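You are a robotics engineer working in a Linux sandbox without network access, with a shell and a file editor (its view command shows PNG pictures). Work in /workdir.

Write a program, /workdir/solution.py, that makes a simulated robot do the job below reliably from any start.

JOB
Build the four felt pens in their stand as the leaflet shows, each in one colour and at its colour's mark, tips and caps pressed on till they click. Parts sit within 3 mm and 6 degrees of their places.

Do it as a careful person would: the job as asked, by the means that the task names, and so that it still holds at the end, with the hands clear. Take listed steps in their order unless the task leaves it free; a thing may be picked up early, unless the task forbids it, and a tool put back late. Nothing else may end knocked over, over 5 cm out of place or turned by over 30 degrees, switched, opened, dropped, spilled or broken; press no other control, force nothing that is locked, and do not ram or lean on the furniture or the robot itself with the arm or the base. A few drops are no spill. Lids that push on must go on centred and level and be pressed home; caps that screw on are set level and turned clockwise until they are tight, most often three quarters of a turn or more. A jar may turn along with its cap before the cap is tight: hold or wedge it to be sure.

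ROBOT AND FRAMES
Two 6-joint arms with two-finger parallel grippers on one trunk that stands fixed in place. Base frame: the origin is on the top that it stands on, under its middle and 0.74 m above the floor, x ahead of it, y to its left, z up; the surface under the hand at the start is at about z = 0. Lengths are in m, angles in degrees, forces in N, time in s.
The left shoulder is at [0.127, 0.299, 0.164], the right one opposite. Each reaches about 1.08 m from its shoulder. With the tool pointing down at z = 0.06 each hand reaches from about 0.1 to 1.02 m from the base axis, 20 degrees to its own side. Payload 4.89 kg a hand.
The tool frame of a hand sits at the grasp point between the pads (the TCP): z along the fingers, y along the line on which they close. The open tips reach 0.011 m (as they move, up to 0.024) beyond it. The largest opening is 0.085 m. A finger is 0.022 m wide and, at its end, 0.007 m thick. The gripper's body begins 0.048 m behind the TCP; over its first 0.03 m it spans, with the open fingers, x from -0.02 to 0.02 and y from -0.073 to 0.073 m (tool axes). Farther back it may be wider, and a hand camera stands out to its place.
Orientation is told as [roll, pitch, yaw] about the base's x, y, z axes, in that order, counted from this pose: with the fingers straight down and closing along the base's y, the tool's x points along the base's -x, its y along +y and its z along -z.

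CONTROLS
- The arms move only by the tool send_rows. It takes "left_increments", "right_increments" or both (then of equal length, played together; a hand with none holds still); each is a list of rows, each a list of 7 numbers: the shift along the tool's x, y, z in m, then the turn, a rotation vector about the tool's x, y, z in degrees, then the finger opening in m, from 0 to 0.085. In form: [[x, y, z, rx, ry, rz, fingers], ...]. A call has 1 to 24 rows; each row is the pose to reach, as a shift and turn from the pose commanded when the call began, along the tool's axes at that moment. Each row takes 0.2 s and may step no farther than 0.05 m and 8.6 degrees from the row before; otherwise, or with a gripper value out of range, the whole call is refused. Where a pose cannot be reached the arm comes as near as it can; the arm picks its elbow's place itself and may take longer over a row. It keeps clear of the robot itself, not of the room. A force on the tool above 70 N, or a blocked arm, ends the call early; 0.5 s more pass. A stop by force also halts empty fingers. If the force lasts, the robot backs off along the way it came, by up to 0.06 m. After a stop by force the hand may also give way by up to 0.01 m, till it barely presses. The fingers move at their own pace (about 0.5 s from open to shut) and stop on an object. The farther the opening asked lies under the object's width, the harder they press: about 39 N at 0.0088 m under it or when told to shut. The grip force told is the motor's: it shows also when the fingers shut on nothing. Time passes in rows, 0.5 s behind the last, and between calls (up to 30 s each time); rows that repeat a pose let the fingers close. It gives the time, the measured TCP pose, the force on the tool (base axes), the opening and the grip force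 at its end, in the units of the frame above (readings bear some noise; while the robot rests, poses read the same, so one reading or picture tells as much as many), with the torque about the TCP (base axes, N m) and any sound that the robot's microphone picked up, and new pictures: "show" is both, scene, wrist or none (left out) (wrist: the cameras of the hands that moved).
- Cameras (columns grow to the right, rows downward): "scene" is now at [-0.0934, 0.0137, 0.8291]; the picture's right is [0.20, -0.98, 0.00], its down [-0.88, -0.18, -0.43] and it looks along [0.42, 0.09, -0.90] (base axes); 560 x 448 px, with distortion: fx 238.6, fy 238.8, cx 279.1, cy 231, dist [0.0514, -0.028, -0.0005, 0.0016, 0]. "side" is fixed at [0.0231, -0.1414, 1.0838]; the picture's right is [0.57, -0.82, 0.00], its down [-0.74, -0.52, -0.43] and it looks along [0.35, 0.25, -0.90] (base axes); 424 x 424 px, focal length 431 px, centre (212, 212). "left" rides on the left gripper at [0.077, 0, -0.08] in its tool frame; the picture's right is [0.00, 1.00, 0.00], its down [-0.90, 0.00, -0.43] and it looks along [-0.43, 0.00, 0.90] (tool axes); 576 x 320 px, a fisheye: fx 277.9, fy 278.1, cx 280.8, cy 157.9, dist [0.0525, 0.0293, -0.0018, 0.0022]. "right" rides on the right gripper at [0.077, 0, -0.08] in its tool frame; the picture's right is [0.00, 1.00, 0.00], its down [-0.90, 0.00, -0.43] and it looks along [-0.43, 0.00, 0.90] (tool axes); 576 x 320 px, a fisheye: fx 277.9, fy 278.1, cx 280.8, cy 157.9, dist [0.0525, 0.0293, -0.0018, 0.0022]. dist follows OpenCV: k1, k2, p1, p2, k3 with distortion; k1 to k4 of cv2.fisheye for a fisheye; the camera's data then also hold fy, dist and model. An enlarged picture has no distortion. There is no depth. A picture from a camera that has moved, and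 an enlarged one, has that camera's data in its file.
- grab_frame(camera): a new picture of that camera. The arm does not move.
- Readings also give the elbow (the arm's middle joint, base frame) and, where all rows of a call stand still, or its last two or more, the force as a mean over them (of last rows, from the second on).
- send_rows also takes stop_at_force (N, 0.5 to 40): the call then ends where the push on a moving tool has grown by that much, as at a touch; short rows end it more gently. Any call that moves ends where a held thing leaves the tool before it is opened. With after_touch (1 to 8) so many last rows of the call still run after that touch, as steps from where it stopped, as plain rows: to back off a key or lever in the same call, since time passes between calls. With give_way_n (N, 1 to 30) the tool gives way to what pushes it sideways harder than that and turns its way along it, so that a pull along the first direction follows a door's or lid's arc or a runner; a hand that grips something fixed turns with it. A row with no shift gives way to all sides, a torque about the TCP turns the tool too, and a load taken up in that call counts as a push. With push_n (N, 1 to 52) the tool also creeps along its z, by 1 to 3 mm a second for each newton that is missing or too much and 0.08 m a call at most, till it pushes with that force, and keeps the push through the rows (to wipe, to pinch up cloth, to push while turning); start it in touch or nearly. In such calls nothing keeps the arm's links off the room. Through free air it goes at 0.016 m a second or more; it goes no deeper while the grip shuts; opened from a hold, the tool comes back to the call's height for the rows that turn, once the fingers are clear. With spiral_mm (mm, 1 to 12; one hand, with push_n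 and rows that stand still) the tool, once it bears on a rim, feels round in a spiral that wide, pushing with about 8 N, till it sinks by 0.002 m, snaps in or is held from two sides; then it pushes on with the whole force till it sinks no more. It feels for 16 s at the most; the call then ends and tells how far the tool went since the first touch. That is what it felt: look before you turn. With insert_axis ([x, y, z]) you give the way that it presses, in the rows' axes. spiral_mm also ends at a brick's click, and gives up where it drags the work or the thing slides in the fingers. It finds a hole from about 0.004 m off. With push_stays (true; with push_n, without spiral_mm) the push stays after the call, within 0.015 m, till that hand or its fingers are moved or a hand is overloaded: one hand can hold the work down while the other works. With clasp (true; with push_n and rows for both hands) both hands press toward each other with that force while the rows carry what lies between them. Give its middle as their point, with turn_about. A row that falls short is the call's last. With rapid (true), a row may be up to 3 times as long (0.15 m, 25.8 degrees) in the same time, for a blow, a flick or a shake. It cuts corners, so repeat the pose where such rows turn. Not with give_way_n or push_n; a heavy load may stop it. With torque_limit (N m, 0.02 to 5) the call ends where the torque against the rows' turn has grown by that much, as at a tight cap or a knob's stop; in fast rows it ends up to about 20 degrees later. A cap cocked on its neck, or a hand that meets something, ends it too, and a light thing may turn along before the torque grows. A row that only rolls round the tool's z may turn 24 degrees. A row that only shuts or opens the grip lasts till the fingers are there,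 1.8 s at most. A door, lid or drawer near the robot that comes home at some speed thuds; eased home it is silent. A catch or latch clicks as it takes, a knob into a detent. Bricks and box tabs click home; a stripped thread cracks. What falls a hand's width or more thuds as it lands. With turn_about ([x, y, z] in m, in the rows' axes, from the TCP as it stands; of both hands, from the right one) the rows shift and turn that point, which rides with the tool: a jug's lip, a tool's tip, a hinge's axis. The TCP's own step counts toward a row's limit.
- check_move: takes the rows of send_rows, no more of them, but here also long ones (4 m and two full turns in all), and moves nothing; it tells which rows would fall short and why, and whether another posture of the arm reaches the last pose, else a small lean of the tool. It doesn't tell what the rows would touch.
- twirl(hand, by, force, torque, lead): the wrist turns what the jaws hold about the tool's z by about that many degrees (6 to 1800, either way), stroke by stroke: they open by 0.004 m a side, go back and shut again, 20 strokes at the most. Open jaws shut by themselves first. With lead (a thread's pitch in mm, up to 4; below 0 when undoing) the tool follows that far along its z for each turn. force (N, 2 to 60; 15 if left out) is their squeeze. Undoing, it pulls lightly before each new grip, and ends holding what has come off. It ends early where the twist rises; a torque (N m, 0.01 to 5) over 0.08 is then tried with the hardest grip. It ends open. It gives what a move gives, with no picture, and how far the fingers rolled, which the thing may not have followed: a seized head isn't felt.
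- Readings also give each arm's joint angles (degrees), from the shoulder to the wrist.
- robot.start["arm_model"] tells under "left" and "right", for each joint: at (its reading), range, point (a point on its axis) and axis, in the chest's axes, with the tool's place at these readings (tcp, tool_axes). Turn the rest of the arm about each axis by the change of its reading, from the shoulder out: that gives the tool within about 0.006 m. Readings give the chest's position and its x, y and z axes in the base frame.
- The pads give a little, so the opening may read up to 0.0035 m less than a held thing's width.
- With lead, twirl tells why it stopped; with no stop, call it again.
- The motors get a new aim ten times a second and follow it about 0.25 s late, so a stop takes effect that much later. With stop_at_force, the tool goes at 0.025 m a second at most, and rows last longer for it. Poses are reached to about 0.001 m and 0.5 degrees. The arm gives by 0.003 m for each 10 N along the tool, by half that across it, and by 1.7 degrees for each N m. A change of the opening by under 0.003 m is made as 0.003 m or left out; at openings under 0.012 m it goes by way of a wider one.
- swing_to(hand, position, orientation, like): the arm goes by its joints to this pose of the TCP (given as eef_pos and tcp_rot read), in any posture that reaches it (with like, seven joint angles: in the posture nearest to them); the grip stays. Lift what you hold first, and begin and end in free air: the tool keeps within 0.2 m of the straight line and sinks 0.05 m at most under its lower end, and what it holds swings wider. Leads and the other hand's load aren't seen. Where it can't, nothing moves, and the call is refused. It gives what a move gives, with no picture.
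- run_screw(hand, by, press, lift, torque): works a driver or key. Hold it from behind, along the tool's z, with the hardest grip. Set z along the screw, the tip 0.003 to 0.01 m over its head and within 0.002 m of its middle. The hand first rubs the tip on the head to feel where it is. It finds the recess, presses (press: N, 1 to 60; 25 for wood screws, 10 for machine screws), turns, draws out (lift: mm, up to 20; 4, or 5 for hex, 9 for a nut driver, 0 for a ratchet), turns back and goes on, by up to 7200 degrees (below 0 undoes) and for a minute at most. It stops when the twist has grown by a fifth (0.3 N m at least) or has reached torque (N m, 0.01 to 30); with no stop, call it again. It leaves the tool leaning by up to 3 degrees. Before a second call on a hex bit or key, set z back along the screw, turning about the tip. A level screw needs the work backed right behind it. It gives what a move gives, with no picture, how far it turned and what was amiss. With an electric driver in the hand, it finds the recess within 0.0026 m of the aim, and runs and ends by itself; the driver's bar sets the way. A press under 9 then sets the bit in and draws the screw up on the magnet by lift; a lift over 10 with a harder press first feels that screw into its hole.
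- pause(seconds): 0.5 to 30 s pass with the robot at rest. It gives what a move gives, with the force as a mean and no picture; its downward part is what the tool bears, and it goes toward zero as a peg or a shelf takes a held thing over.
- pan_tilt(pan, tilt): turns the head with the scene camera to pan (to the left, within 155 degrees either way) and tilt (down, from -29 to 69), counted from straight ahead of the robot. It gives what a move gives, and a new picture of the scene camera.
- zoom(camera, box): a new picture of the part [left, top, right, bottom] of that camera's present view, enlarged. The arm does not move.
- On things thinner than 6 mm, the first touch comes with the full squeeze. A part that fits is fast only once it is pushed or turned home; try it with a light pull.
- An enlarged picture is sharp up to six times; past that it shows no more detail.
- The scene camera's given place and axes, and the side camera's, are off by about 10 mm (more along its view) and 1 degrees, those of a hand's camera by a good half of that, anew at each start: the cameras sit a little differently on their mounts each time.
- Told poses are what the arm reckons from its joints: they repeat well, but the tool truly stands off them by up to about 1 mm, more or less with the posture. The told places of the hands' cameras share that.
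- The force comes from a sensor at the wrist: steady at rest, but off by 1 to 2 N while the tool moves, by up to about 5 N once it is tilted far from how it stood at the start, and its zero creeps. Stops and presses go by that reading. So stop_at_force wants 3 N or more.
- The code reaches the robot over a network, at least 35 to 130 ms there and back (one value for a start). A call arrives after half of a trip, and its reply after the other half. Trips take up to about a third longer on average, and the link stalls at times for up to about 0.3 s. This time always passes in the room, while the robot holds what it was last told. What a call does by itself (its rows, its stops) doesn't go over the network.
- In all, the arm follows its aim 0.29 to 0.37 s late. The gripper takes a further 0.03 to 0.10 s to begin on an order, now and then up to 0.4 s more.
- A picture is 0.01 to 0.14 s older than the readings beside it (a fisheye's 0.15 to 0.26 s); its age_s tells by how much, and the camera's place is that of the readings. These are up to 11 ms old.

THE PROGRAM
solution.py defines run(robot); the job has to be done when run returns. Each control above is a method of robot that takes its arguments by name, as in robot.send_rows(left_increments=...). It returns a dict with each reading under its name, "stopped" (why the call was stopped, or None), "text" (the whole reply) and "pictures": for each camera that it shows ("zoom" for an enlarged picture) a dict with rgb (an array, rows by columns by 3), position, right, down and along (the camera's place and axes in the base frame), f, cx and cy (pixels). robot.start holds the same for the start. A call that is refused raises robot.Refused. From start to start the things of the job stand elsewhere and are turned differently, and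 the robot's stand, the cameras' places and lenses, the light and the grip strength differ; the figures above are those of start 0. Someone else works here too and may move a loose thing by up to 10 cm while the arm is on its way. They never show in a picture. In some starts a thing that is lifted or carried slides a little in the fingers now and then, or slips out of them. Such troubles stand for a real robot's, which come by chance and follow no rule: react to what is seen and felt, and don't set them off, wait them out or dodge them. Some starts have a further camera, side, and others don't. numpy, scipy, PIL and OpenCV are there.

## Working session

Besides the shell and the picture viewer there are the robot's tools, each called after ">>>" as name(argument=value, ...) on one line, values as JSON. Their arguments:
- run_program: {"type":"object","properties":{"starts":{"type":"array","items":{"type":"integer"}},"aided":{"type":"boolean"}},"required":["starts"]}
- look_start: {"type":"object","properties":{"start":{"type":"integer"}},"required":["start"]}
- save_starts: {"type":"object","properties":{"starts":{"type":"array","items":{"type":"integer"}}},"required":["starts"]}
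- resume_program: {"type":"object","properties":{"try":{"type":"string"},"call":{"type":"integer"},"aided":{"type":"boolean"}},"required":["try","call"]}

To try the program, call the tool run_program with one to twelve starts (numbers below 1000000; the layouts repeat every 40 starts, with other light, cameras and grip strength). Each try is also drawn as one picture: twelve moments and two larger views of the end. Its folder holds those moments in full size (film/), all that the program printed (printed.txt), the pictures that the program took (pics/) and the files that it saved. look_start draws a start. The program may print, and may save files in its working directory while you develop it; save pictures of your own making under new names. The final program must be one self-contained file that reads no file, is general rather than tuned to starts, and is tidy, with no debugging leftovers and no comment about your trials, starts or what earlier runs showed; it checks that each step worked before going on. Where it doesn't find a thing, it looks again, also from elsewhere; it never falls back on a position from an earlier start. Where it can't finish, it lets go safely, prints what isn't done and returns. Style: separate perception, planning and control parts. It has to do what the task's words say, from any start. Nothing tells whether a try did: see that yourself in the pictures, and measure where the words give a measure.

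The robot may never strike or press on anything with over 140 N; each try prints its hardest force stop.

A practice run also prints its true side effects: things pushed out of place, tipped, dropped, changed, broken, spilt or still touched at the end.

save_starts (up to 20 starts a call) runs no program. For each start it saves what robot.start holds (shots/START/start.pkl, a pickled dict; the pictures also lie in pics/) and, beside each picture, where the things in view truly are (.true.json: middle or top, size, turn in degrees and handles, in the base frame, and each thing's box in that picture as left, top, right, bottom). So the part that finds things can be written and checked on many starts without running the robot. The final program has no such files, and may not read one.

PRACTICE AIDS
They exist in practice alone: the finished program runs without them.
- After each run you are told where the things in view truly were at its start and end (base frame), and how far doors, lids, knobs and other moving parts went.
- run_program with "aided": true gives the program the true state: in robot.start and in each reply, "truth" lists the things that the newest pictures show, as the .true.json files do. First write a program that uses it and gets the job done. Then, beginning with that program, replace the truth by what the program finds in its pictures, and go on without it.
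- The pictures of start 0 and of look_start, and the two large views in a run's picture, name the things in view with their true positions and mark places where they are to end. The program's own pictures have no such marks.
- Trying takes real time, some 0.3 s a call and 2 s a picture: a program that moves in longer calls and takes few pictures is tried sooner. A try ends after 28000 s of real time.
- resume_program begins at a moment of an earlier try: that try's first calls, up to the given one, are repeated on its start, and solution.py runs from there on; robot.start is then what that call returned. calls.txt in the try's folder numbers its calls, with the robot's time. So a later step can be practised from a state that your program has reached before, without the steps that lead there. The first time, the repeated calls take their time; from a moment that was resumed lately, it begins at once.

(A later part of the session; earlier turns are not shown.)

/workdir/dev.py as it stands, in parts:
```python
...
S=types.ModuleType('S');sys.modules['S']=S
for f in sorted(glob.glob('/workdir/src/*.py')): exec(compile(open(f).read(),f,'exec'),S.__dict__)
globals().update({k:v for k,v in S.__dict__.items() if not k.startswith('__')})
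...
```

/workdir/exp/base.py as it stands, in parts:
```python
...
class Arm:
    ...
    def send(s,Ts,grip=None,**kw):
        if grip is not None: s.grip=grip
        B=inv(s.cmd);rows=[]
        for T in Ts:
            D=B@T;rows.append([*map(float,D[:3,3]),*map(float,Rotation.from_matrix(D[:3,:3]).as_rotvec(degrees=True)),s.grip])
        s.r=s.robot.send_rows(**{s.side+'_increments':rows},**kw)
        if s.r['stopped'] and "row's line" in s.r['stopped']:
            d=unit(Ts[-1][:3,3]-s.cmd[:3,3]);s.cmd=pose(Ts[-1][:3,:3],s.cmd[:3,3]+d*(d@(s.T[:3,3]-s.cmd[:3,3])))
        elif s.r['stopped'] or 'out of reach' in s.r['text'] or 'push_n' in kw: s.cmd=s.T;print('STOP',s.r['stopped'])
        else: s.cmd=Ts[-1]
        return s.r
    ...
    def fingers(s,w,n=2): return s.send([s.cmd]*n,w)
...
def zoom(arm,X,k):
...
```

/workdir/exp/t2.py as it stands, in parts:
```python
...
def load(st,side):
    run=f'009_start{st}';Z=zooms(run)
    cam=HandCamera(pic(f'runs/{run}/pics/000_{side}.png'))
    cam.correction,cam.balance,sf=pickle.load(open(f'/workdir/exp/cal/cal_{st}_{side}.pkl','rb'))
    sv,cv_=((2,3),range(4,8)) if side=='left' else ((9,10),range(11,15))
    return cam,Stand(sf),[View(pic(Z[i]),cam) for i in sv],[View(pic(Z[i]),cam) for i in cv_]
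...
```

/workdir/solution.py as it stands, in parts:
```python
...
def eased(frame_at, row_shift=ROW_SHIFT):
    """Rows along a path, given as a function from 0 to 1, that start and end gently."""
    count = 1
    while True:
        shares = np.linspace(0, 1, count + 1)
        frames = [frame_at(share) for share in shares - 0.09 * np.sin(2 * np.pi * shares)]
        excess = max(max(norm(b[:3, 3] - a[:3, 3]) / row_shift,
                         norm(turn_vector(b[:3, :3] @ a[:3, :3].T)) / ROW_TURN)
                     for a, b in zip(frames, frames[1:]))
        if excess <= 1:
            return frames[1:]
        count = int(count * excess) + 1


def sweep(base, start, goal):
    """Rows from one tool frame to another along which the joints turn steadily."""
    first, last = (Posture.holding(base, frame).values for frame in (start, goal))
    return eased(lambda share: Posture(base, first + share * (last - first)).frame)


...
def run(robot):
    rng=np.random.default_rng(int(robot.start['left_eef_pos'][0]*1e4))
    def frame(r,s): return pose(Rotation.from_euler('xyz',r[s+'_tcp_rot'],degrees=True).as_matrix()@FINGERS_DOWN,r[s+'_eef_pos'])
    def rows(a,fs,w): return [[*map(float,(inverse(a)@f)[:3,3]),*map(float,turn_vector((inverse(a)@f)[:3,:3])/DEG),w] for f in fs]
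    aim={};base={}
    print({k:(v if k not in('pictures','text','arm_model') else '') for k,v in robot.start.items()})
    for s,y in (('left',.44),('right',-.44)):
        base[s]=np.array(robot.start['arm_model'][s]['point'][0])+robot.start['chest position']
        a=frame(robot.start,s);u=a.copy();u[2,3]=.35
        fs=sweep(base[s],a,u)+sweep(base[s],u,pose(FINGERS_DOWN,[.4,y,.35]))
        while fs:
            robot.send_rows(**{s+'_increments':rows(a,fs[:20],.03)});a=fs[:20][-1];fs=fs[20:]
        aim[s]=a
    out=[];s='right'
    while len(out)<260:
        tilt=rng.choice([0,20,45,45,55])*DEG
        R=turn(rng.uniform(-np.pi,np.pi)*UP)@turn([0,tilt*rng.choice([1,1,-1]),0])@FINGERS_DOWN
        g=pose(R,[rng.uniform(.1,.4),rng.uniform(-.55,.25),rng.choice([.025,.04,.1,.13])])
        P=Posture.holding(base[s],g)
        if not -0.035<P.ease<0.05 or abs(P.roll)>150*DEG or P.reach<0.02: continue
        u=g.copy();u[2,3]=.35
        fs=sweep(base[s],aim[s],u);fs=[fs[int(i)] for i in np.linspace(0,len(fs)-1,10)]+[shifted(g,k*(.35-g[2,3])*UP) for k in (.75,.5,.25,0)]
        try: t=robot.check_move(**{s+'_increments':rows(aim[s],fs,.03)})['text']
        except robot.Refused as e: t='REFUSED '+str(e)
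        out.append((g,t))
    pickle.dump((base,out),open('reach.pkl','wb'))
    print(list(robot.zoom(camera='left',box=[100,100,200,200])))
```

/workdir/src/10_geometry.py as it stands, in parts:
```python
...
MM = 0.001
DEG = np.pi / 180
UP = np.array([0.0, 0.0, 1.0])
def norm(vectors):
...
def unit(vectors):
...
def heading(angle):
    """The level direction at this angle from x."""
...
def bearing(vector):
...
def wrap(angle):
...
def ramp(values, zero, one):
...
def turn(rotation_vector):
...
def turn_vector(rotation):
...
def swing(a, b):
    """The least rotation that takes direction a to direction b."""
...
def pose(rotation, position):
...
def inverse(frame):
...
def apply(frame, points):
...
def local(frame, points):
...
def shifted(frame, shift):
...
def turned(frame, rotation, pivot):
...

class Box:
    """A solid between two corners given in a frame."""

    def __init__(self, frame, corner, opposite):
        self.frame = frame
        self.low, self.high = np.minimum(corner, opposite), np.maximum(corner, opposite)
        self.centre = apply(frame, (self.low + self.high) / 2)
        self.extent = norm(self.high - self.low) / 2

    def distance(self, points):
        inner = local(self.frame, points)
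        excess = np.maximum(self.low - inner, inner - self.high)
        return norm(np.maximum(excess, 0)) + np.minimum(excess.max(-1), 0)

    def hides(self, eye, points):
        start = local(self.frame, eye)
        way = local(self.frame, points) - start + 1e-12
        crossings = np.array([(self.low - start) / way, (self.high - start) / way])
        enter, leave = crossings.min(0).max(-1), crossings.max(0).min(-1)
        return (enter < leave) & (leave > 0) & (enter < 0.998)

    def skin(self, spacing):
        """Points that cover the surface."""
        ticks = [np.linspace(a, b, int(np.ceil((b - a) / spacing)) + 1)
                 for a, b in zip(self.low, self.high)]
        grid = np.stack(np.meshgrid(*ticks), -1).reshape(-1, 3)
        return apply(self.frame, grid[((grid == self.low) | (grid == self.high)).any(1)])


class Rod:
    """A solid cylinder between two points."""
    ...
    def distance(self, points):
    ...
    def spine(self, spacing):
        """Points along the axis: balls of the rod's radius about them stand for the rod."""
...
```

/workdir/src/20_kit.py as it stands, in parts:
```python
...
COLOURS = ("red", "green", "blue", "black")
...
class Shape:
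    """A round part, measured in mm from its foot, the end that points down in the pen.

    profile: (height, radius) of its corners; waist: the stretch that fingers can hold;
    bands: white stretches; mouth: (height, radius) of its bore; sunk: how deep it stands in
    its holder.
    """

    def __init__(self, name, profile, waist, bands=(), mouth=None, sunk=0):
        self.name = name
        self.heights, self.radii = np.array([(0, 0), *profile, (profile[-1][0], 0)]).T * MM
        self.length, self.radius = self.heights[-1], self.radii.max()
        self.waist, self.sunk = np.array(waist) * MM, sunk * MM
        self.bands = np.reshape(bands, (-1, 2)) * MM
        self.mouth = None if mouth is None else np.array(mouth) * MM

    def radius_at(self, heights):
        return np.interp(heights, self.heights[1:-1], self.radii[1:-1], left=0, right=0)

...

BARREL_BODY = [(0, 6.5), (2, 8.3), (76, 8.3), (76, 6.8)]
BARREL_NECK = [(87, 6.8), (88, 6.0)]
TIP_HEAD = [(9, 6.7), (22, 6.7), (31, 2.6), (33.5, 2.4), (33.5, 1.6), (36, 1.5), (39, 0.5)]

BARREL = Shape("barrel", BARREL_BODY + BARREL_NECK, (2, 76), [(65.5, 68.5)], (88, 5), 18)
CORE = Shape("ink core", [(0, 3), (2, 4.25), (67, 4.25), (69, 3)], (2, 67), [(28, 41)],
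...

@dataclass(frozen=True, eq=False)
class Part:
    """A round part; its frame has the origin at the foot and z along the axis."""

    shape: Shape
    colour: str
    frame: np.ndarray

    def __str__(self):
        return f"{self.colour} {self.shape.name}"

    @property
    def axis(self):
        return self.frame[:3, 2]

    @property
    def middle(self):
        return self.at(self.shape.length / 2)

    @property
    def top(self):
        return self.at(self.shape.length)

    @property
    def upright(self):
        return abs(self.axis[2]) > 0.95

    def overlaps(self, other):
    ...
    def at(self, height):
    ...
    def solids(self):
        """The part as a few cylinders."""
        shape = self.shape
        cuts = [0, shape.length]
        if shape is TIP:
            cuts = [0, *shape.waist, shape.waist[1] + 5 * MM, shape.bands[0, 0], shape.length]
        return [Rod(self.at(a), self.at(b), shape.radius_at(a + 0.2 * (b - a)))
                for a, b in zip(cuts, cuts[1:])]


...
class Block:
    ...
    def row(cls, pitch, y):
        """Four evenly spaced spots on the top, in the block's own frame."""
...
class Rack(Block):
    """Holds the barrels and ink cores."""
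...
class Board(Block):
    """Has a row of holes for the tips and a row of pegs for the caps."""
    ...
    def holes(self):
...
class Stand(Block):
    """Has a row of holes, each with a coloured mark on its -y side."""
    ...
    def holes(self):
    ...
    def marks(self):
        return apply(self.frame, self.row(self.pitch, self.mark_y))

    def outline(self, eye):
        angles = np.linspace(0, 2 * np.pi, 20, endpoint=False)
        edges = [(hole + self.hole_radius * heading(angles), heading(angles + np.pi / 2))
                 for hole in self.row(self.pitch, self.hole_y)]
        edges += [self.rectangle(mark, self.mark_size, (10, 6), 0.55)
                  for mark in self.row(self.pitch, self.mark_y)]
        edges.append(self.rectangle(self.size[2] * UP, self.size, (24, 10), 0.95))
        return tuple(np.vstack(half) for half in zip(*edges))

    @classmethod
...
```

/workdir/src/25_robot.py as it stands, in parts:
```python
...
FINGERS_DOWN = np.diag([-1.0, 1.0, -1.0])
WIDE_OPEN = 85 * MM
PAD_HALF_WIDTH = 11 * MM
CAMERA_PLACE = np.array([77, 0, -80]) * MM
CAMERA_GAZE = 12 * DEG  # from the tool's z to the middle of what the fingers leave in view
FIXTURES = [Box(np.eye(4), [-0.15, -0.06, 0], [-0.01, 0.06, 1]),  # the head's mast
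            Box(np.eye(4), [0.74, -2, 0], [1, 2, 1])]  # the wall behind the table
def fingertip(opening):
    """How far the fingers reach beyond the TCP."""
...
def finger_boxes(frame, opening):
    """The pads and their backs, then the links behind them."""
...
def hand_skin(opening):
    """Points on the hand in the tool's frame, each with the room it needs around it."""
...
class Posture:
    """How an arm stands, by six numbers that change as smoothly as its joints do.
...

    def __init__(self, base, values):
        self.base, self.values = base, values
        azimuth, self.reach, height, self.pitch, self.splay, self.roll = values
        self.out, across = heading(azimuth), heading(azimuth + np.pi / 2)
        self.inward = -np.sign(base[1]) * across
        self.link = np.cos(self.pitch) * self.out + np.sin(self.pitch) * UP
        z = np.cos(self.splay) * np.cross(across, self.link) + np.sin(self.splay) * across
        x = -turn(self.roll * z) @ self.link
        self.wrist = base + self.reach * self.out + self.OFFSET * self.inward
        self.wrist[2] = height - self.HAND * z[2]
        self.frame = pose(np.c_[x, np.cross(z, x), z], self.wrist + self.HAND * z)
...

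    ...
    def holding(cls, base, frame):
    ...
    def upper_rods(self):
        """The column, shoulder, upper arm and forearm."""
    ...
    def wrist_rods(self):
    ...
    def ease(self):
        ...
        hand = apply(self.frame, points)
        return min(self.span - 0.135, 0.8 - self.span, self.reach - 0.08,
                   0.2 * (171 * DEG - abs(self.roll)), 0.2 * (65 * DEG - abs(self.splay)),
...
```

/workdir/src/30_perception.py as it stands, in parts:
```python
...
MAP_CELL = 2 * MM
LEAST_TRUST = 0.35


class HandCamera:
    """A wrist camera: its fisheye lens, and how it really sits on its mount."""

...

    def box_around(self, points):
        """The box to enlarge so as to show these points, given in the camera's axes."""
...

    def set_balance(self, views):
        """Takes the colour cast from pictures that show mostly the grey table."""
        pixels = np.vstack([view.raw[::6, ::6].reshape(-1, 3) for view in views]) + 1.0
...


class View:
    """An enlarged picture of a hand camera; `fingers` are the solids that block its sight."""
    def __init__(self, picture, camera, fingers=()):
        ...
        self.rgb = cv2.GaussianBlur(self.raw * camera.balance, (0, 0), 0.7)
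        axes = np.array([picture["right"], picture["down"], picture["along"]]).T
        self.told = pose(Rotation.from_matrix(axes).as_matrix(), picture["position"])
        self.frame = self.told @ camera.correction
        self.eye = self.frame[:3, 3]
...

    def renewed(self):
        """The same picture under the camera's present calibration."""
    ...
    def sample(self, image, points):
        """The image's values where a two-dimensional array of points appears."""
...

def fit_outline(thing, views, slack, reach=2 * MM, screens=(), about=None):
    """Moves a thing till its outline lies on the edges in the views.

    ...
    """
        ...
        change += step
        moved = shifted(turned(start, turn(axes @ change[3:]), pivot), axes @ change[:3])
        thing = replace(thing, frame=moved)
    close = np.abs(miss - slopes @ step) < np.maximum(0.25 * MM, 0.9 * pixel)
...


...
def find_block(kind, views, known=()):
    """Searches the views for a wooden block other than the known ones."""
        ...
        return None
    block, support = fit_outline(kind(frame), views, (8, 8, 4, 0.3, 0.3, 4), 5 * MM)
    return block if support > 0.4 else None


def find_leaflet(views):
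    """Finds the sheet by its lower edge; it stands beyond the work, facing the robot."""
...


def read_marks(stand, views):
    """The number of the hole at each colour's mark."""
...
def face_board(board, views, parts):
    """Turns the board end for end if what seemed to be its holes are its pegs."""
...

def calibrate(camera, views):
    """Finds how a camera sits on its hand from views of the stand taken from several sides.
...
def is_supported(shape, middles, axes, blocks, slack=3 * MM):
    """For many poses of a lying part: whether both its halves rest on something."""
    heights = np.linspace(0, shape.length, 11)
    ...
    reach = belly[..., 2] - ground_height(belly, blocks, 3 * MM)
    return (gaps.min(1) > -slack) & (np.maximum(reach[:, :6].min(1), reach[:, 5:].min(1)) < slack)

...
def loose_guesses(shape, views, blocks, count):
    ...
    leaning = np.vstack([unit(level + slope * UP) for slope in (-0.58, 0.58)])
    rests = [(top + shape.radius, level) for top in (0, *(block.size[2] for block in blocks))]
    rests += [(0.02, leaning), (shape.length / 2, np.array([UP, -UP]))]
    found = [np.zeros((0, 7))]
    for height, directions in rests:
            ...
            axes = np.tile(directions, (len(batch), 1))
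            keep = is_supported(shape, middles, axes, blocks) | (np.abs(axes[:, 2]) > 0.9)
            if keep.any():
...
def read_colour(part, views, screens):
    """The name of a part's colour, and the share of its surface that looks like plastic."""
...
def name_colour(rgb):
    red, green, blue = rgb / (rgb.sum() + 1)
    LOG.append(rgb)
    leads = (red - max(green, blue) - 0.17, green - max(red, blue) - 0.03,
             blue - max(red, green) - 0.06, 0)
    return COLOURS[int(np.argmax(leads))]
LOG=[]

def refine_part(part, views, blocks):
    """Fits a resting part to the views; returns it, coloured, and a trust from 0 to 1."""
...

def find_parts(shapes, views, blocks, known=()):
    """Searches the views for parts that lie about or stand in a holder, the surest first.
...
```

```bash
cd /workdir && cat > exp/t6.py <<'EOF'
import sys;sys.path.insert(0,'/workdir')
from dev import *
import re,collections
D=[]
for st in (0,1,2):
    base,out=pickle.load(open(f'runs/010_start{st}/reach.pkl','rb'))
    for g,t in out:
        ok='fall short' not in t
        Ps=[Posture.holding(base['right'],shifted(g,k*(.35-g[2,3])*UP)) for k in (1,.75,.5,.25,0)]
        P=min(Ps,key=lambda p:p.ease)
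        pts,rooms=hand_skin(.03);hand=apply(P.frame,pts)
        f=[P.ease,P.span,P.reach,P.splay/DEG/1e3,P.pitch/DEG/1e3]+[(r.distance(hand)-rooms).min() for r in P.upper_rods]+[r.distance(P.wrist_points).min()-.045 for r in P.upper_rods[:3]]
        D.append((ok,np.array(f)*1e3,t,g))
print(base,collections.Counter(re.sub(r'[\d.]+|rows? [\d, to-]+','',t)[:150] for _,_,t,_ in D).most_common(8))
e=np.array([d[1][0] for d in D]);ok=np.array([d[0] for d in D])
for a in range(-40,50,10): m=(e>=a)&(e<a+10);print(a,m.sum(),ok[m].sum(),end=' | ')
print('\nease span reach splay pitch | hand: col sh upper fore | wrist: col sh upper')
np.set_printoptions(precision=0)
for d in sorted((d for d in D if not d[0]),key=lambda d:-d[1][0])[:22]: print(d[1],d[3][:3,3]*1e3,d[2][29:75])
EOF
python exp/t6.py
```

```text
{'left': array([0.1, 0.4, 0.2]), 'right': array([ 0.1, -0.4,  0.2])} [('every row is in reach', 385), ("right hand would fall short: (: the arm would meet the robot's body; short by  m and  degrees; no clear posture reaches the last pose from here; it do", 216), ("right hand would fall short: (: the arm would meet the robot's body; short by  m and  degrees; another posture of the arm reaches the last pose)", 54), ('right hand would fall short: (: the arm would meet the other arm; short by  m and  degrees; no clear posture reaches the last pose from here; it does ', 32), ("right hand would fall short: (: the arm would meet the robot's body; short by  m and  degrees; no clear posture reaches the last pose from here)", 23), ('right hand would fall short: (: joint  at its end ( is at the shoulder); short by  m and  degrees; another posture of the arm reaches the last pose)', 22), ('right hand would fall short: (: joint  at its end ( is at the shoulder); short by  m and  degrees;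 no clear posture reaches the last pose from here; i', 17), ('right hand would fall short: (: the arm would meet the other arm; short by  m and  degrees; another posture of the arm reaches the last pose)', 16)]
-40 46 0 | -30 64 0 | -20 63 3 | -10 68 9 | 0 80 32 | 10 87 62 | 20 124 98 | 30 127 105 | 40 84 76 | 
ease span reach splay pitch | hand: col sh upper fore | wrist: col sh upper
[ 48. 419. 495. -43.  38. 410. 418. 314.  48. 291. 290. 243.] [112. 182.  40.] row 8, 9, 10, 11, 12, 13, 14 (row 8: joint 6 a
[ 46. 481. 563. -47.  33. 464. 481. 343.  46. 349. 348. 270.] [187. 222.  40.] row 9, 10, 11, 12, 13, 14 (row 9: joint 6 at i
[ 44. 473. 467.  52.  20. 445. 418. 382. 132. 318. 334. 242.] [127. 189. 130.] row 12, 13, 14 (row 12: the arm would meet the
[ 44. 179. 258. -30.  35. 187. 184. 160.  66.  57.  50.  56.] [ 285. -113.   25.] row 10, 11, 12, 13, 14 (row 10: joint 6 at its
[ 42. 427. 405. -53.  18. 318. 352. 349.  55. 277. 291. 219.] [105.  32. 130.] row 9, 10, 11, 12, 13, 14 (row 9: the arm woul
[ 41. 201. 271. -42.  40. 193. 196. 159.  41.  75.  78.  82.] [119. -36.  40.] row 8, 9, 10, 11, 12, 13, 14 (row 8: joint 6 a
[ 40. 752. 730. -46. -35. 530. 560. 307.  39. 593. 622. 290.] [208. 197.  25.] row 9, 10, 11, 12, 13, 14 (row 9: the arm woul
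[ 40. 753. 731. -46. -35. 531. 561. 307.  39. 594. 623. 290.] [356. 142.  25.] row 14 (row 14: the arm would meet the other a
[ 40. 601. 618. -54.  15. 512. 542. 405.  51. 443. 463. 267.] [338. 177. 130.] row 13, 14 (row 13: the arm would meet the oth
[ 39. 184. 245. -42.  19. 127. 141. 177.  67.  43.  45.  39.] [ 187. -143.  130.] row 10, 11, 12, 13, 14 (row 10: joint 6 at its
[ 39. 570. 549. -54. -14. 395. 427. 369.  43. 424. 444. 262.] [264.  57. 130.] row 10, 11, 12 (row 10: the arm would meet the
[ 38. 724. 734. -54. -12. 576. 604. 373.  42. 570. 592. 273.] [360. 222.  25.] row 13, 14 (row 13: the arm would meet the oth
[ 37. 362. 442. -47.  32. 343. 361. 289.  37. 235. 231. 205.] [226.  86.  25.] row 9, 10, 11, 12, 13, 14 (row 9: joint 6 at i
[ 37. 520. 518. -54.   9. 405. 437. 390.  47. 366. 384. 256.] [190. 108. 100.] row 9, 10, 11, 12, 13, 14 (row 9: the arm woul
[ 37. 311. 409. -54. -10. 235. 261. 283.  24. 187. 172. 146.] [163. -45.  25.] row 10, 11, 12, 13, 14 (row 10: the arm would 
[ 37. 437. 408. -55.   9. 303. 338. 339.  47. 291. 305. 224.] [204. -10.  25.] row 12, 13, 14 (row 12: the arm would meet the
[ 36. 708. 720. -55.  -8. 568. 596. 380.  38. 554. 576. 270.] [291. 243.  40.] row 10, 11, 12, 13, 14 (row 10: the arm would 
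[ 36. 594. 605. -55.   8. 486. 516. 406.  44. 438. 457. 265.] [276. 170. 100.] row 10, 11, 12, 13, 14 (row 10: the arm would 
[ 36. 588. 552. -51. -23. 382. 414. 350.  36. 444. 467. 264.] [184.  59. 130.] row 9, 10, 11, 12, 13, 14 (row 9: the arm woul
[ 36. 664. 597. -28. -37. 379. 410. 292.  32. 463. 492. 274.] [216.  22.  25.] row 14 (row 14: the arm would meet the other a
[ 36. 610. 609. -55.  -5. 466. 497. 390.  38. 457. 478. 262.] [195. 164.  40.] row 9, 10, 11, 12, 13, 14 (row 9: the arm woul
[ 36. 435. 399. -55.   5. 289. 324. 329.  43. 291. 304. 223.] [181. -21.  40.] row 10, 11, 12, 13, 14 (row 10: the arm would 
```

```bash
cd /workdir && cat > exp/t6.py <<'EOF'
import sys;sys.path.insert(0,'/workdir')
from dev import *
import re,collections
D=[]
for st in (0,1,2):
    base,out=pickle.load(open(f'runs/010_start{st}/reach.pkl','rb'))
    L=Posture.holding(base['left'],pose(FINGERS_DOWN,[.4,.44,.35]))
    for g,t in out:
        ok='fall short' not in t
        Ps=[Posture.holding(base['right'],shifted(g,k*(.35-g[2,3])*UP)) for k in (1,.75,.5,.25,0)]
        F=[]
        for P in Ps:
            pts,rooms=hand_skin(.03);hand=apply(P.frame,pts)
            ap=np.vstack([P.wrist_points,P.upper_rods[3].spine(.03),P.upper_rods[2].spine(.03)])
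            d=lambda S:[min((r.distance(hand)-rooms).min() for r in S),min(r.distance(ap).min()-.045 for r in S)]
            F.append([P.ease,P.span,P.splay/DEG/1e3,P.pitch/DEG/1e3,P.roll/DEG/1e3]+[(r.distance(hand)-rooms).min() for r in P.upper_rods[3:]+P.wrist_rods[:1]]+d(FIXTURES[:1])+d(L.upper_rods+L.wrist_rods))
        D.append((ok,np.min(F,0)*1e3,t,g))
print('ease span splay pitch roll| hand: fore w1 | mast hand arm | other hand arm')
np.set_printoptions(precision=0)
for key,n in (('joint',7),('other arm',0),("body",14)):
    X=[d for d in D if not d[0] and key in d[2] and d[1][0]>5];print(key,len(X))
    if key=='other arm': print(np.sort([min(d[1][-2:]) for d in X])[-12:]);print('ok',np.sort([min(d[1][-2:]) for d in D if d[0]])[:8])
    if key=='body':
        print('mast',np.sort([min(d[1][7:9]) for d in X])[:24]);print('ok',np.sort([min(d[1][7:9]) for d in D if d[0]])[:12]);X=[d for d in X if min(d[1][7:9])>20]
        print('w1',np.sort([d[1][6] for d in X]));print('ok',np.sort([d[1][6] for d in D if d[0]])[:22]);X=[d for d in X if d[1][6]>15]
    for d in sorted(X,key=lambda d:-d[1][0])[:n]: print(d[1],d[3][:3,3]*1e3,re.findall(r'\(row \d+|joint \d|short by.*?degrees',d[2]))
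EOF
python exp/t6.py
```

```text
ease span splay pitch roll| hand: fore w1 | mast hand arm | other hand arm
joint 13
[  48.  417.  -43.   38. -139.   48.   24.    0.  -95.  -24.   21.] [112. 182.  40.] ['(row 8', 'joint 6', 'short by 0.018 m and 53.0 degrees']
[  46.  481.  -47.   33. -132.   46.   23.   81.  -49.  -50.  -18.] [187. 222.  40.] ['(row 9', 'joint 6', 'short by 0.013 m and 51.0 degrees']
[  44.  179.  -30.   35. -145.   66.   28.  136.   80.  276.  285.] [ 285. -113.   25.] ['(row 10', 'joint 6', 'short by 0.004 m and 31.0 degrees']
[  41.  197.  -42.   40. -142.   41.   25.    1.    1.  184.  236.] [119. -36.  40.] ['(row 8', 'joint 6', 'short by 0.011 m and 45.0 degrees']
[  39.  184.  -42.   19. -117.   63.   25.   63.   39.  274.  272.] [ 187. -143.  130.] ['(row 10', 'joint 6', 'short by 0.004 m and 48.0 degrees']
[  37.  359.  -47.   32. -131.   37.   23.   47.  -32.   76.  100.] [226.  86.  25.] ['(row 9', 'joint 6', 'short by 0.01 m and 49.0 degrees']
[ 33. 173. -15. -13. 132.  84.  31. 442.  44. 662. 282.] [ 226. -514.   25.] ['(row 10', 'joint 6', 'short by 0.004 m and 60.0 degrees']
other arm 42
[-19. -18. -15. -13.  -7.   1.   5.   8.  20.  20.  21.  35.]
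ok [-3. -2.  9. 12. 12. 12. 19. 21.]
body 48
mast [-96. -92. -82. -73. -59. -55. -54. -49. -41.   1.   5.  34.  59.  64.  67.  75.  84.  88.  91. 111. 112. 113. 114. 119.]
ok [-45. -32. -13.  -8.  -2.  -2.   6.   6.   6.  10.  12.  13.]
w1 [21. 24. 24. 24. 28. 29. 30. 31. 31. 32. 32. 32. 32. 32. 32. 32. 32. 32. 32. 32. 32. 32. 32. 32. 32. 32. 32. 32. 32. 32. 32. 32. 32. 32. 33. 36. 36.]
ok [-9. -9. -9. -8. -7. -6. -6. -4. -3. -2. -1.  0.  1.  2.  2.  2.  4.  5.  5.  7.  7.  8.]
[ 35. 297.   4. -45.   4.  96.  32. 305. 136. 489. 368.] [ 213. -312.  130.] ['(row 14', 'short by 0.048 m and 0.0 degrees']
[ 33. 277.   5. -45.   5.  97.  32. 251. 174. 426. 409.] [ 179. -272.  100.] ['(row 13', 'short by 0.014 m and 0.0 degrees']
[ 26. 271.   7. -45.   7.  99.  32. 496. 165. 726. 393.] [ 218. -538.  100.] ['(row 13', 'short by 0.034 m and 0.0 degrees']
[ 25. 252. -15. -54. -11.  47.  31. 216. 184. 416. 404.] [ 141. -316.   25.] ['(row 14', 'short by 0.055 m and 0.0 degrees']
[ 25. 253.   3. -55.   2.  95.  32. 442. 190. 667. 400.] [ 232. -466.   25.] ['(row 12', 'short by 0.024 m and 0.0 degrees']
[ 23. 288.  10. -44.  10. 101.  32. 443. 141. 657. 354.] [ 265. -447.  130.] ['(row 13', 'short by 0.008 m and 0.0 degrees']
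[ 21. 268.   7. -45.   7.  99.  32. 493. 163. 724. 390.] [ 213. -538.  100.] ['(row 13', 'short by 0.044 m and 0.0 degrees']
[ 21. 267.  -6. -45.  -6.  71.  32. 279. 154. 475. 391.] [ 177. -329.  100.] ['(row 13', 'short by 0.048 m and 0.0 degrees']
[ 19. 230.  -6. -45.  -6.  72.  32. 476. 181. 714. 401.] [ 139. -545.   40.] ['(row 12', 'short by 0.019 m and 0.0 degrees']
[ 19. 208. -26. -38. -29.  31.  29. 237. 191. 437. 398.] [ 164. -354.   40.] ['(row 14', 'short by 0.051 m and 0.0 degrees']
[ 16. 241. -20. -52. -15.  35.  30. 220. 188. 422. 390.] [ 139. -336.   40.] ['(row 13', 'short by 0.071 m and 0.0 degrees']
[ 16. 224. -10. -44. -10.  60.  32. 336. 112. 535. 345.] [ 187. -380.   40.] ['(row 12', 'short by 0.015 m and 0.0 degrees']
[ 16. 245.   5. -19.  15.  99.  32. 187. 185. 399. 431.] [ 158. -256.  130.] ['(row 13', 'short by 0.017 m and 0.0 degrees']
[ 15. 261.  -2. -45.  -2.  84.  32. 296. 130. 486. 365.] [ 184. -326.  100.] ['(row 13', 'short by 0.064 m and 0.0 degrees']
```

```bash
cd /workdir && cat > exp/t6.py <<'EOF'
import sys;sys.path.insert(0,'/workdir')
from dev import *
X=[];Y=[]
for st in (0,1,2):
    base,out=pickle.load(open(f'runs/010_start{st}/reach.pkl','rb'))
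    for g,t in out:
        ok='fall short' not in t
        if not ok and 'body' not in t: continue
        Ps=[Posture.holding(base['right'],shifted(g,k*(.35-g[2,3])*UP)) for k in (1,.75,.5,.25,0)]
        F=[]
        for P in Ps:
            pts,rooms=(v[::-5] for v in hand_skin(WIDE_OPEN));hand=apply(P.frame,pts)
            ap=np.vstack([P.wrist_points,P.upper_rods[3].spine(.03)])
            F.append([P.span,P.reach]+[(r.distance(hand)-rooms).min() for r in P.upper_rods]+[r.distance(P.wrist_points).min() for r in P.upper_rods[:3]]+[min(FIXTURES[0].distance(ap).min()-.045,(FIXTURES[0].distance(hand)-rooms).min())])
        X.append(np.min(F,0)*1e3);Y.append(ok)
X=np.array(X);Y=np.array(Y);m=X[:,-1]>8;X=X[m,:-1];Y=Y[m]
th=X[Y].min(0)-1;print(th)
def cost(t): a=(X>t).all(1);return 3*(a&~Y).sum()+(~a&Y).sum()
for it in range(30):
    c,k,d=min((cost(th+d*np.eye(9)[k])+d*1e-3,k,d) for k in range(9) for d in range(-10,50));th[k]+=d if c<cost(th)-.5 else 0
a=(X>th).all(1);print(th,'false acc',(a&~Y).sum(),'false rej',(~a&Y).sum(),Y.sum(),len(Y))
EOF
python exp/t6.py
```

```text
[147.6 115.5 -13.3 -12.   21.7   1.6  52.   47.3  51.1]
[151.6 115.5 -13.3 -12.   44.7   1.6  52.   47.3  51.1] false acc 3 false rej 26 379 656
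```

```bash
cd /workdir && python - <<'EOF'
p='src/25_robot.py';s=open(p).read()
a=s.index('        return min(self.span - 0.135')
s=s[:a]+'''        return min(self.span - 0.155, 0.79 - self.span, self.reach - 0.118,
                   0.2 * (171 * DEG - abs(self.roll)), 0.2 * (65 * DEG - abs(self.splay)),
                   *((rod.distance(hand) - rooms).min() - gap
                     for rod, gap in zip(self.upper_rods, (0, 0, 0.047, 0.005))),
                   *(rod.distance(self.wrist_points).min() - 0.055 for rod in self.upper_rods[:3]))

    @property
    def solids(self):
        """The space that the other arm has to keep out of."""
        hand = Rod(*apply(self.frame, [-0.13 * UP, 0.03 * UP]), 0.1)
        return [Rod(rod.centre - (rod.half + 0.02) * rod.axis,
                    rod.centre + (rod.half + 0.02) * rod.axis, rod.radius + 0.015)
                for rod in (*self.upper_rods, *self.wrist_rods, hand)]


'''
open(p,'w').write(s)

p='src/20_kit.py';s=open(p).read()
s=s.replace('''    bands: white stretches; mouth: (height, radius) of its bore; sunk: how deep it stands in
    its holder.''','''    grip: where the pads should begin, and may begin at the lowest, when it is fitted;
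    seat: its foot's height in the pen; sunk: how deep it stands in its holder; bands: white
    stretches; mouth: (height, radius) of its bore; clip: how far its clip stands out.''')
a=s.index('    def __init__(self, name, profile');b=s.index('    def radius_at')
s=s[:a]+'''    def __init__(self, name, profile, waist, grip, seat, sunk=0, bands=(), mouth=None, clip=0):
        self.name = name
        self.heights, self.radii = np.array([(0, 0), *profile, (profile[-1][0], 0)]).T * MM
        self.length, self.radius = self.heights[-1], self.radii.max()
        self.waist, self.grip = np.array(waist) * MM, np.array(grip) * MM
        self.seat, self.sunk, self.clip = seat * MM, sunk * MM, clip * MM
        self.bands = np.reshape(bands, (-1, 2)) * MM
        self.mouth = None if mouth is None else np.array(mouth) * MM

'''+s[b:]
a=s.index('BARREL = Shape(');b=s.index('@dataclass(frozen=True, eq=False)\nclass Part')
s=s[:a]+'''BARREL = Shape("barrel", BARREL_BODY, waist=(2, 76), grip=(58, 46), seat=0, sunk=18,
               bands=[(65.5, 68.5)], mouth=(88, 5))
CORE = Shape("ink core", [(0, 3), (2, 4.25), (67, 4.25), (69, 3)], waist=(2, 67), grip=(56, 50),
             seat=8.5, sunk=18, bands=[(28, 41)])
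TIP = Shape("tip", [(0, 2.8), (1.7, 4.25), (9, 4.25)] + TIP_HEAD, waist=(9, 22), grip=(12, 11),
            seat=79, sunk=9, bands=[(31, 33.5)])
CAP = Shape("cap", [(0, 9.5), (45, 9.5), (48, 8.8), (50, 7)], waist=(0, 46), grip=(26, 11),
            seat=76, mouth=(0, 7.5), clip=2.5)
TIPPED = Shape("barrel with tip", BARREL_BODY + [(79 + h, r) for h, r in TIP_HEAD], waist=(2, 76),
               grip=(58, 46), seat=0, bands=[(65.5, 68.5), (110, 112.5)])
STEPS = (BARREL, CORE, TIP, CAP)


'''+s[b:]
s=s.replace('''(76, 8.3), (76, 6.8)]
BARREL_NECK = [(87, 6.8), (88, 6.0)]''','(76, 8.3), (76, 6.8), (87, 6.8), (88, 6.0)]')
s=s.replace('shape.radius_at(a + 0.2 * (b - a)))\n','shape.radius_at(a + 0.2 * (b - a)) + shape.clip / 2)\n')
s=s.replace('''        return apply(self.frame, self.row(self.pitch, self.mark_y))
''','''        return apply(self.frame, self.row(self.pitch, self.mark_y))

    @property
    def slots(self):
        return [self.seated(BARREL, "", hole) for hole in range(4)]

    def seated(self, shape, colour, hole):
        """A part as it sits in the finished pen in a hole."""
        foot = self.holes[hole] + (shape.seat - self.hole_depth) * UP
        return Part(shape, colour, pose(np.eye(3), foot))
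''')
open(p,'w').write(s)

p='src/10_geometry.py';s=open(p).read()
s=s.replace('''class Box:''','''def around(point, radius):
    """Six points that mark a ball."""
    return point + radius * np.vstack([np.eye(3), -np.eye(3)])


def moved(thing, frame):
    """A thing whose frame is given within another frame, as seen from outside that one."""
    return replace(thing, frame=frame @ thing.frame)


class Box:''')
open(p,'w').write(s)

p='src/30_perception.py';s=open(p).read()
s=s.replace('''        moved = shifted(turned(start, turn(axes @ change[3:]), pivot), axes @ change[:3])
        thing = replace(thing, frame=moved)''','''        frame = shifted(turned(start, turn(axes @ change[3:]), pivot), axes @ change[:3])
        thing = replace(thing, frame=frame)''')
s=s.replace('''    LOG.append(rgb)
''','').replace('LOG=[]\n','').replace('- 0.03,\n             blue - max(red, green) - 0.06','- 0.025,\n             blue - max(red, green) - 0.045')
s=s.replace('LEAST_TRUST = 0.35','LEAST_TRUST = 0.45')
s=s.replace('''    rests += [(0.02, leaning), (shape.length / 2, np.array([UP, -UP]))]
''','''    rests += [(top + shape.length / 2, np.array([UP, -UP])) for top in tops if shape.mouth is not None]
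    rests.append((0.02, leaning))
''').replace('''    rests = [(top + shape.radius, level) for top in (0, *(block.size[2] for block in blocks))]''','''    tops = (0, *(block.size[2] for block in blocks))
    rests = [(top + shape.radius, level) for top in tops]''')
s=s.replace(''' | (np.abs(axes[:, 2]) > 0.9)''','')
s=s.replace('''    """For many poses of a lying part: whether both its halves rest on something."""''','''    """For many poses of a part: whether it stands on something or lies with both halves on it."""''')
s=s.replace('''    return (gaps.min(1) > -slack) & (np.maximum(reach[:, :6].min(1), reach[:, 5:].min(1)) < slack)''','''    halves = np.sort([reach[:, :6].min(1), reach[:, 5:].min(1)], axis=0)
    return (gaps.min(1) > -slack) & (np.where(np.abs(axes[:, 2]) > 0.95, *halves) < slack)''')
a=s.index('def refine_part');b=s.index('def find_parts')
s=s[:a]+'''def refine_part(part, views, blocks, others=()):
    """Fits a resting part to the views; returns it, coloured, and a trust from 0 to 1."""
    screens = [block.solids[0] for block in blocks] + list(others)
    if part.upright:
        slack = (3, 3, 1, 1, 1, 1)
    else:
        slack = (3, 3, 2, 8, 8, 8) if len(views) > 1 else (3, 3, 0.3, 1, 1, 8)
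    part, support = fit_outline(part, views, slack, 2 * MM, screens)
    colour, plastic = read_colour(part, views, screens)
    rests = part.upright or is_supported(part.shape, part.middle[None], part.axis[None], blocks)[0]
    trust = support * ramp(plastic, 0.2, 0.7) * (1 if rests else 0.85)
    return replace(part, colour=colour), float(trust)


def fit_held(part, view, tool):
    """Finds a part in the fingers, where it may have slid; returns it and the trust in that."""
    about = pose(tool[:3, :3], apply(tool, 0.018 * UP))
    best = part, 0.0
    for x, z, tilt in sorted(itertools.product((0, -4, 4), (0, 4, -4, 8, 12), (0, -10, 10)),
                             key=lambda slide: norm(np.array(slide) * [2, 1, 0.6])):
        frame = turned(part.frame, turn(tilt * DEG * tool[:3, 1]), about[:3, 3])
        guess = replace(part, frame=shifted(frame, tool[:3, :3] @ [x, 0, z] * MM))
        found, support = fit_outline(guess, [view], (1, 1, 2, 0.7, 3, 0.7), 2.5 * MM, about=about)
        if support > best[1] + 0.05:
            best = found, support
        if support > 0.7:
            break
    return best


def find_clip(cap, view):
    """The direction of an upright cap's clip, seen from straight above, or None."""
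    angles = np.arange(360) * DEG
    radii = CAP.radius + np.linspace(0.35, 0.75, 4)[:, None, None] * CAP.clip
    ring = view.sample(view.shades, cap.at(0.9 * CAP.length) + radii * heading(angles)).mean(0)

    def mean_over(first, last):
        return np.mean([np.roll(ring, -k, axis=0) for k in range(first, last + 1)], axis=0)

    here, before, after = mean_over(-9, 9), mean_over(-19, -11), mean_over(11, 19)
    scores = norm(here - before) + norm(here - after) - norm(before - after)
    return angles[scores.argmax()] if scores.max() > 2 else None


'''+s[b:]+'\n\n'
open(p,'w').write(s)
EOF
cat > src/40_planning.py <<'EOF'
# ======================================================================================
# Planning
# ======================================================================================

ROW_SHIFT, ROW_TURN = 0.045, 8 * DEG  # the most that one row of a move may do
HOVER = 22 * MM  # the gap at which a hand stops to look before it goes down
FINGER_GAP = 1.2 * MM  # the least room between a finger and what it passes
YAWS = np.arange(0, 360, 15) * DEG


class World:
    """What is known of the things on the table."""

    def __init__(self):
        self.stand = self.rack = self.board = self.leaflet = None
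        self.holes = {}  # colour: number of its hole in the stand
        self.loose = {}  # (shape, colour): the part, where it was last seen
        self.built = {colour: [] for colour in COLOURS}  # colour: the shapes fitted so far

    @property
    def blocks(self):
        return [block for block in (self.stand, self.rack, self.board) if block]

    def seated(self, shape, colour):
        return self.stand.seated(shape, colour, self.holes[colour])

    def pens(self, but=None):
        """The pens in the stand as solids, as far as they are built."""
        return [solid for colour, shapes in self.built.items() if colour != but
                for shape in shapes if shape is not CORE
                for solid in self.seated(shape, colour).solids]

    def solids(self, but=None):
        """All that is in the way, except one pen (by colour) or one part (by shape and colour)."""
        things = [*self.blocks, self.leaflet] + [p for key, p in self.loose.items() if key != but]
        return FIXTURES + self.pens(but) + [s for thing in things if thing for s in thing.solids]


class Space:
    """The free space of one arm among some solids."""

    def __init__(self, base, solids):
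        self.base, self.solids = base, solids
        self.centres = np.array([solid.centre for solid in solids])
        self.extents = np.array([solid.extent for solid in solids])

    def room(self, points, radii, enough=0.02):
        """The least gap between balls about these points and the solids, up to `enough`."""
        middle = points.mean(0)
        spread = (norm(points - middle) + radii).max()
        near = np.flatnonzero(norm(self.centres - middle) - self.extents - spread < enough)
        return min([enough] + [(self.solids[k].distance(points) - radii).min() for k in near
                               if self.solids[k].distance(middle) - spread < enough])

    def part_room(self, part, enough=0.02):
        return min(self.room(rod.spine(5 * MM), rod.radius, enough) for rod in part.solids)

    def clearance(self, frame, opening):
        """The least room around the arm and hand; below zero if the pose cannot be taken."""
        posture = Posture.holding(self.base, frame)
        points, rooms = hand_skin(round(opening, 3))
        points = apply(frame, points)
        if posture.ease < 0 or (points[:, 2] - rooms).min() < -MM:
            return -1.0
        arm = np.vstack([posture.wrist_points, posture.upper_rods[3].spine(0.04)])
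        shoulder = posture.upper_rods[1].spine(0.03)
        return min(self.room(points[rooms == 0], 0), self.room(points[rooms > 0], rooms[rooms > 0]),
                   self.room(arm, 0.055), arm[:, 2].min() - 0.06, self.room(shoulder, 0.065))

    def way_down(self, frame, opening, height):
        """The least room on the way straight down to a frame from this far above it."""
        least = np.inf
        for lift in (0, *np.arange(height, 0, -0.025)):
            least = min(least, self.clearance(shifted(frame, lift * UP), opening))
            if least < 0:
                break
        return least

    def strain(self, frame, room):
        """A cost for a pose that is tight for the hand or for the arm."""
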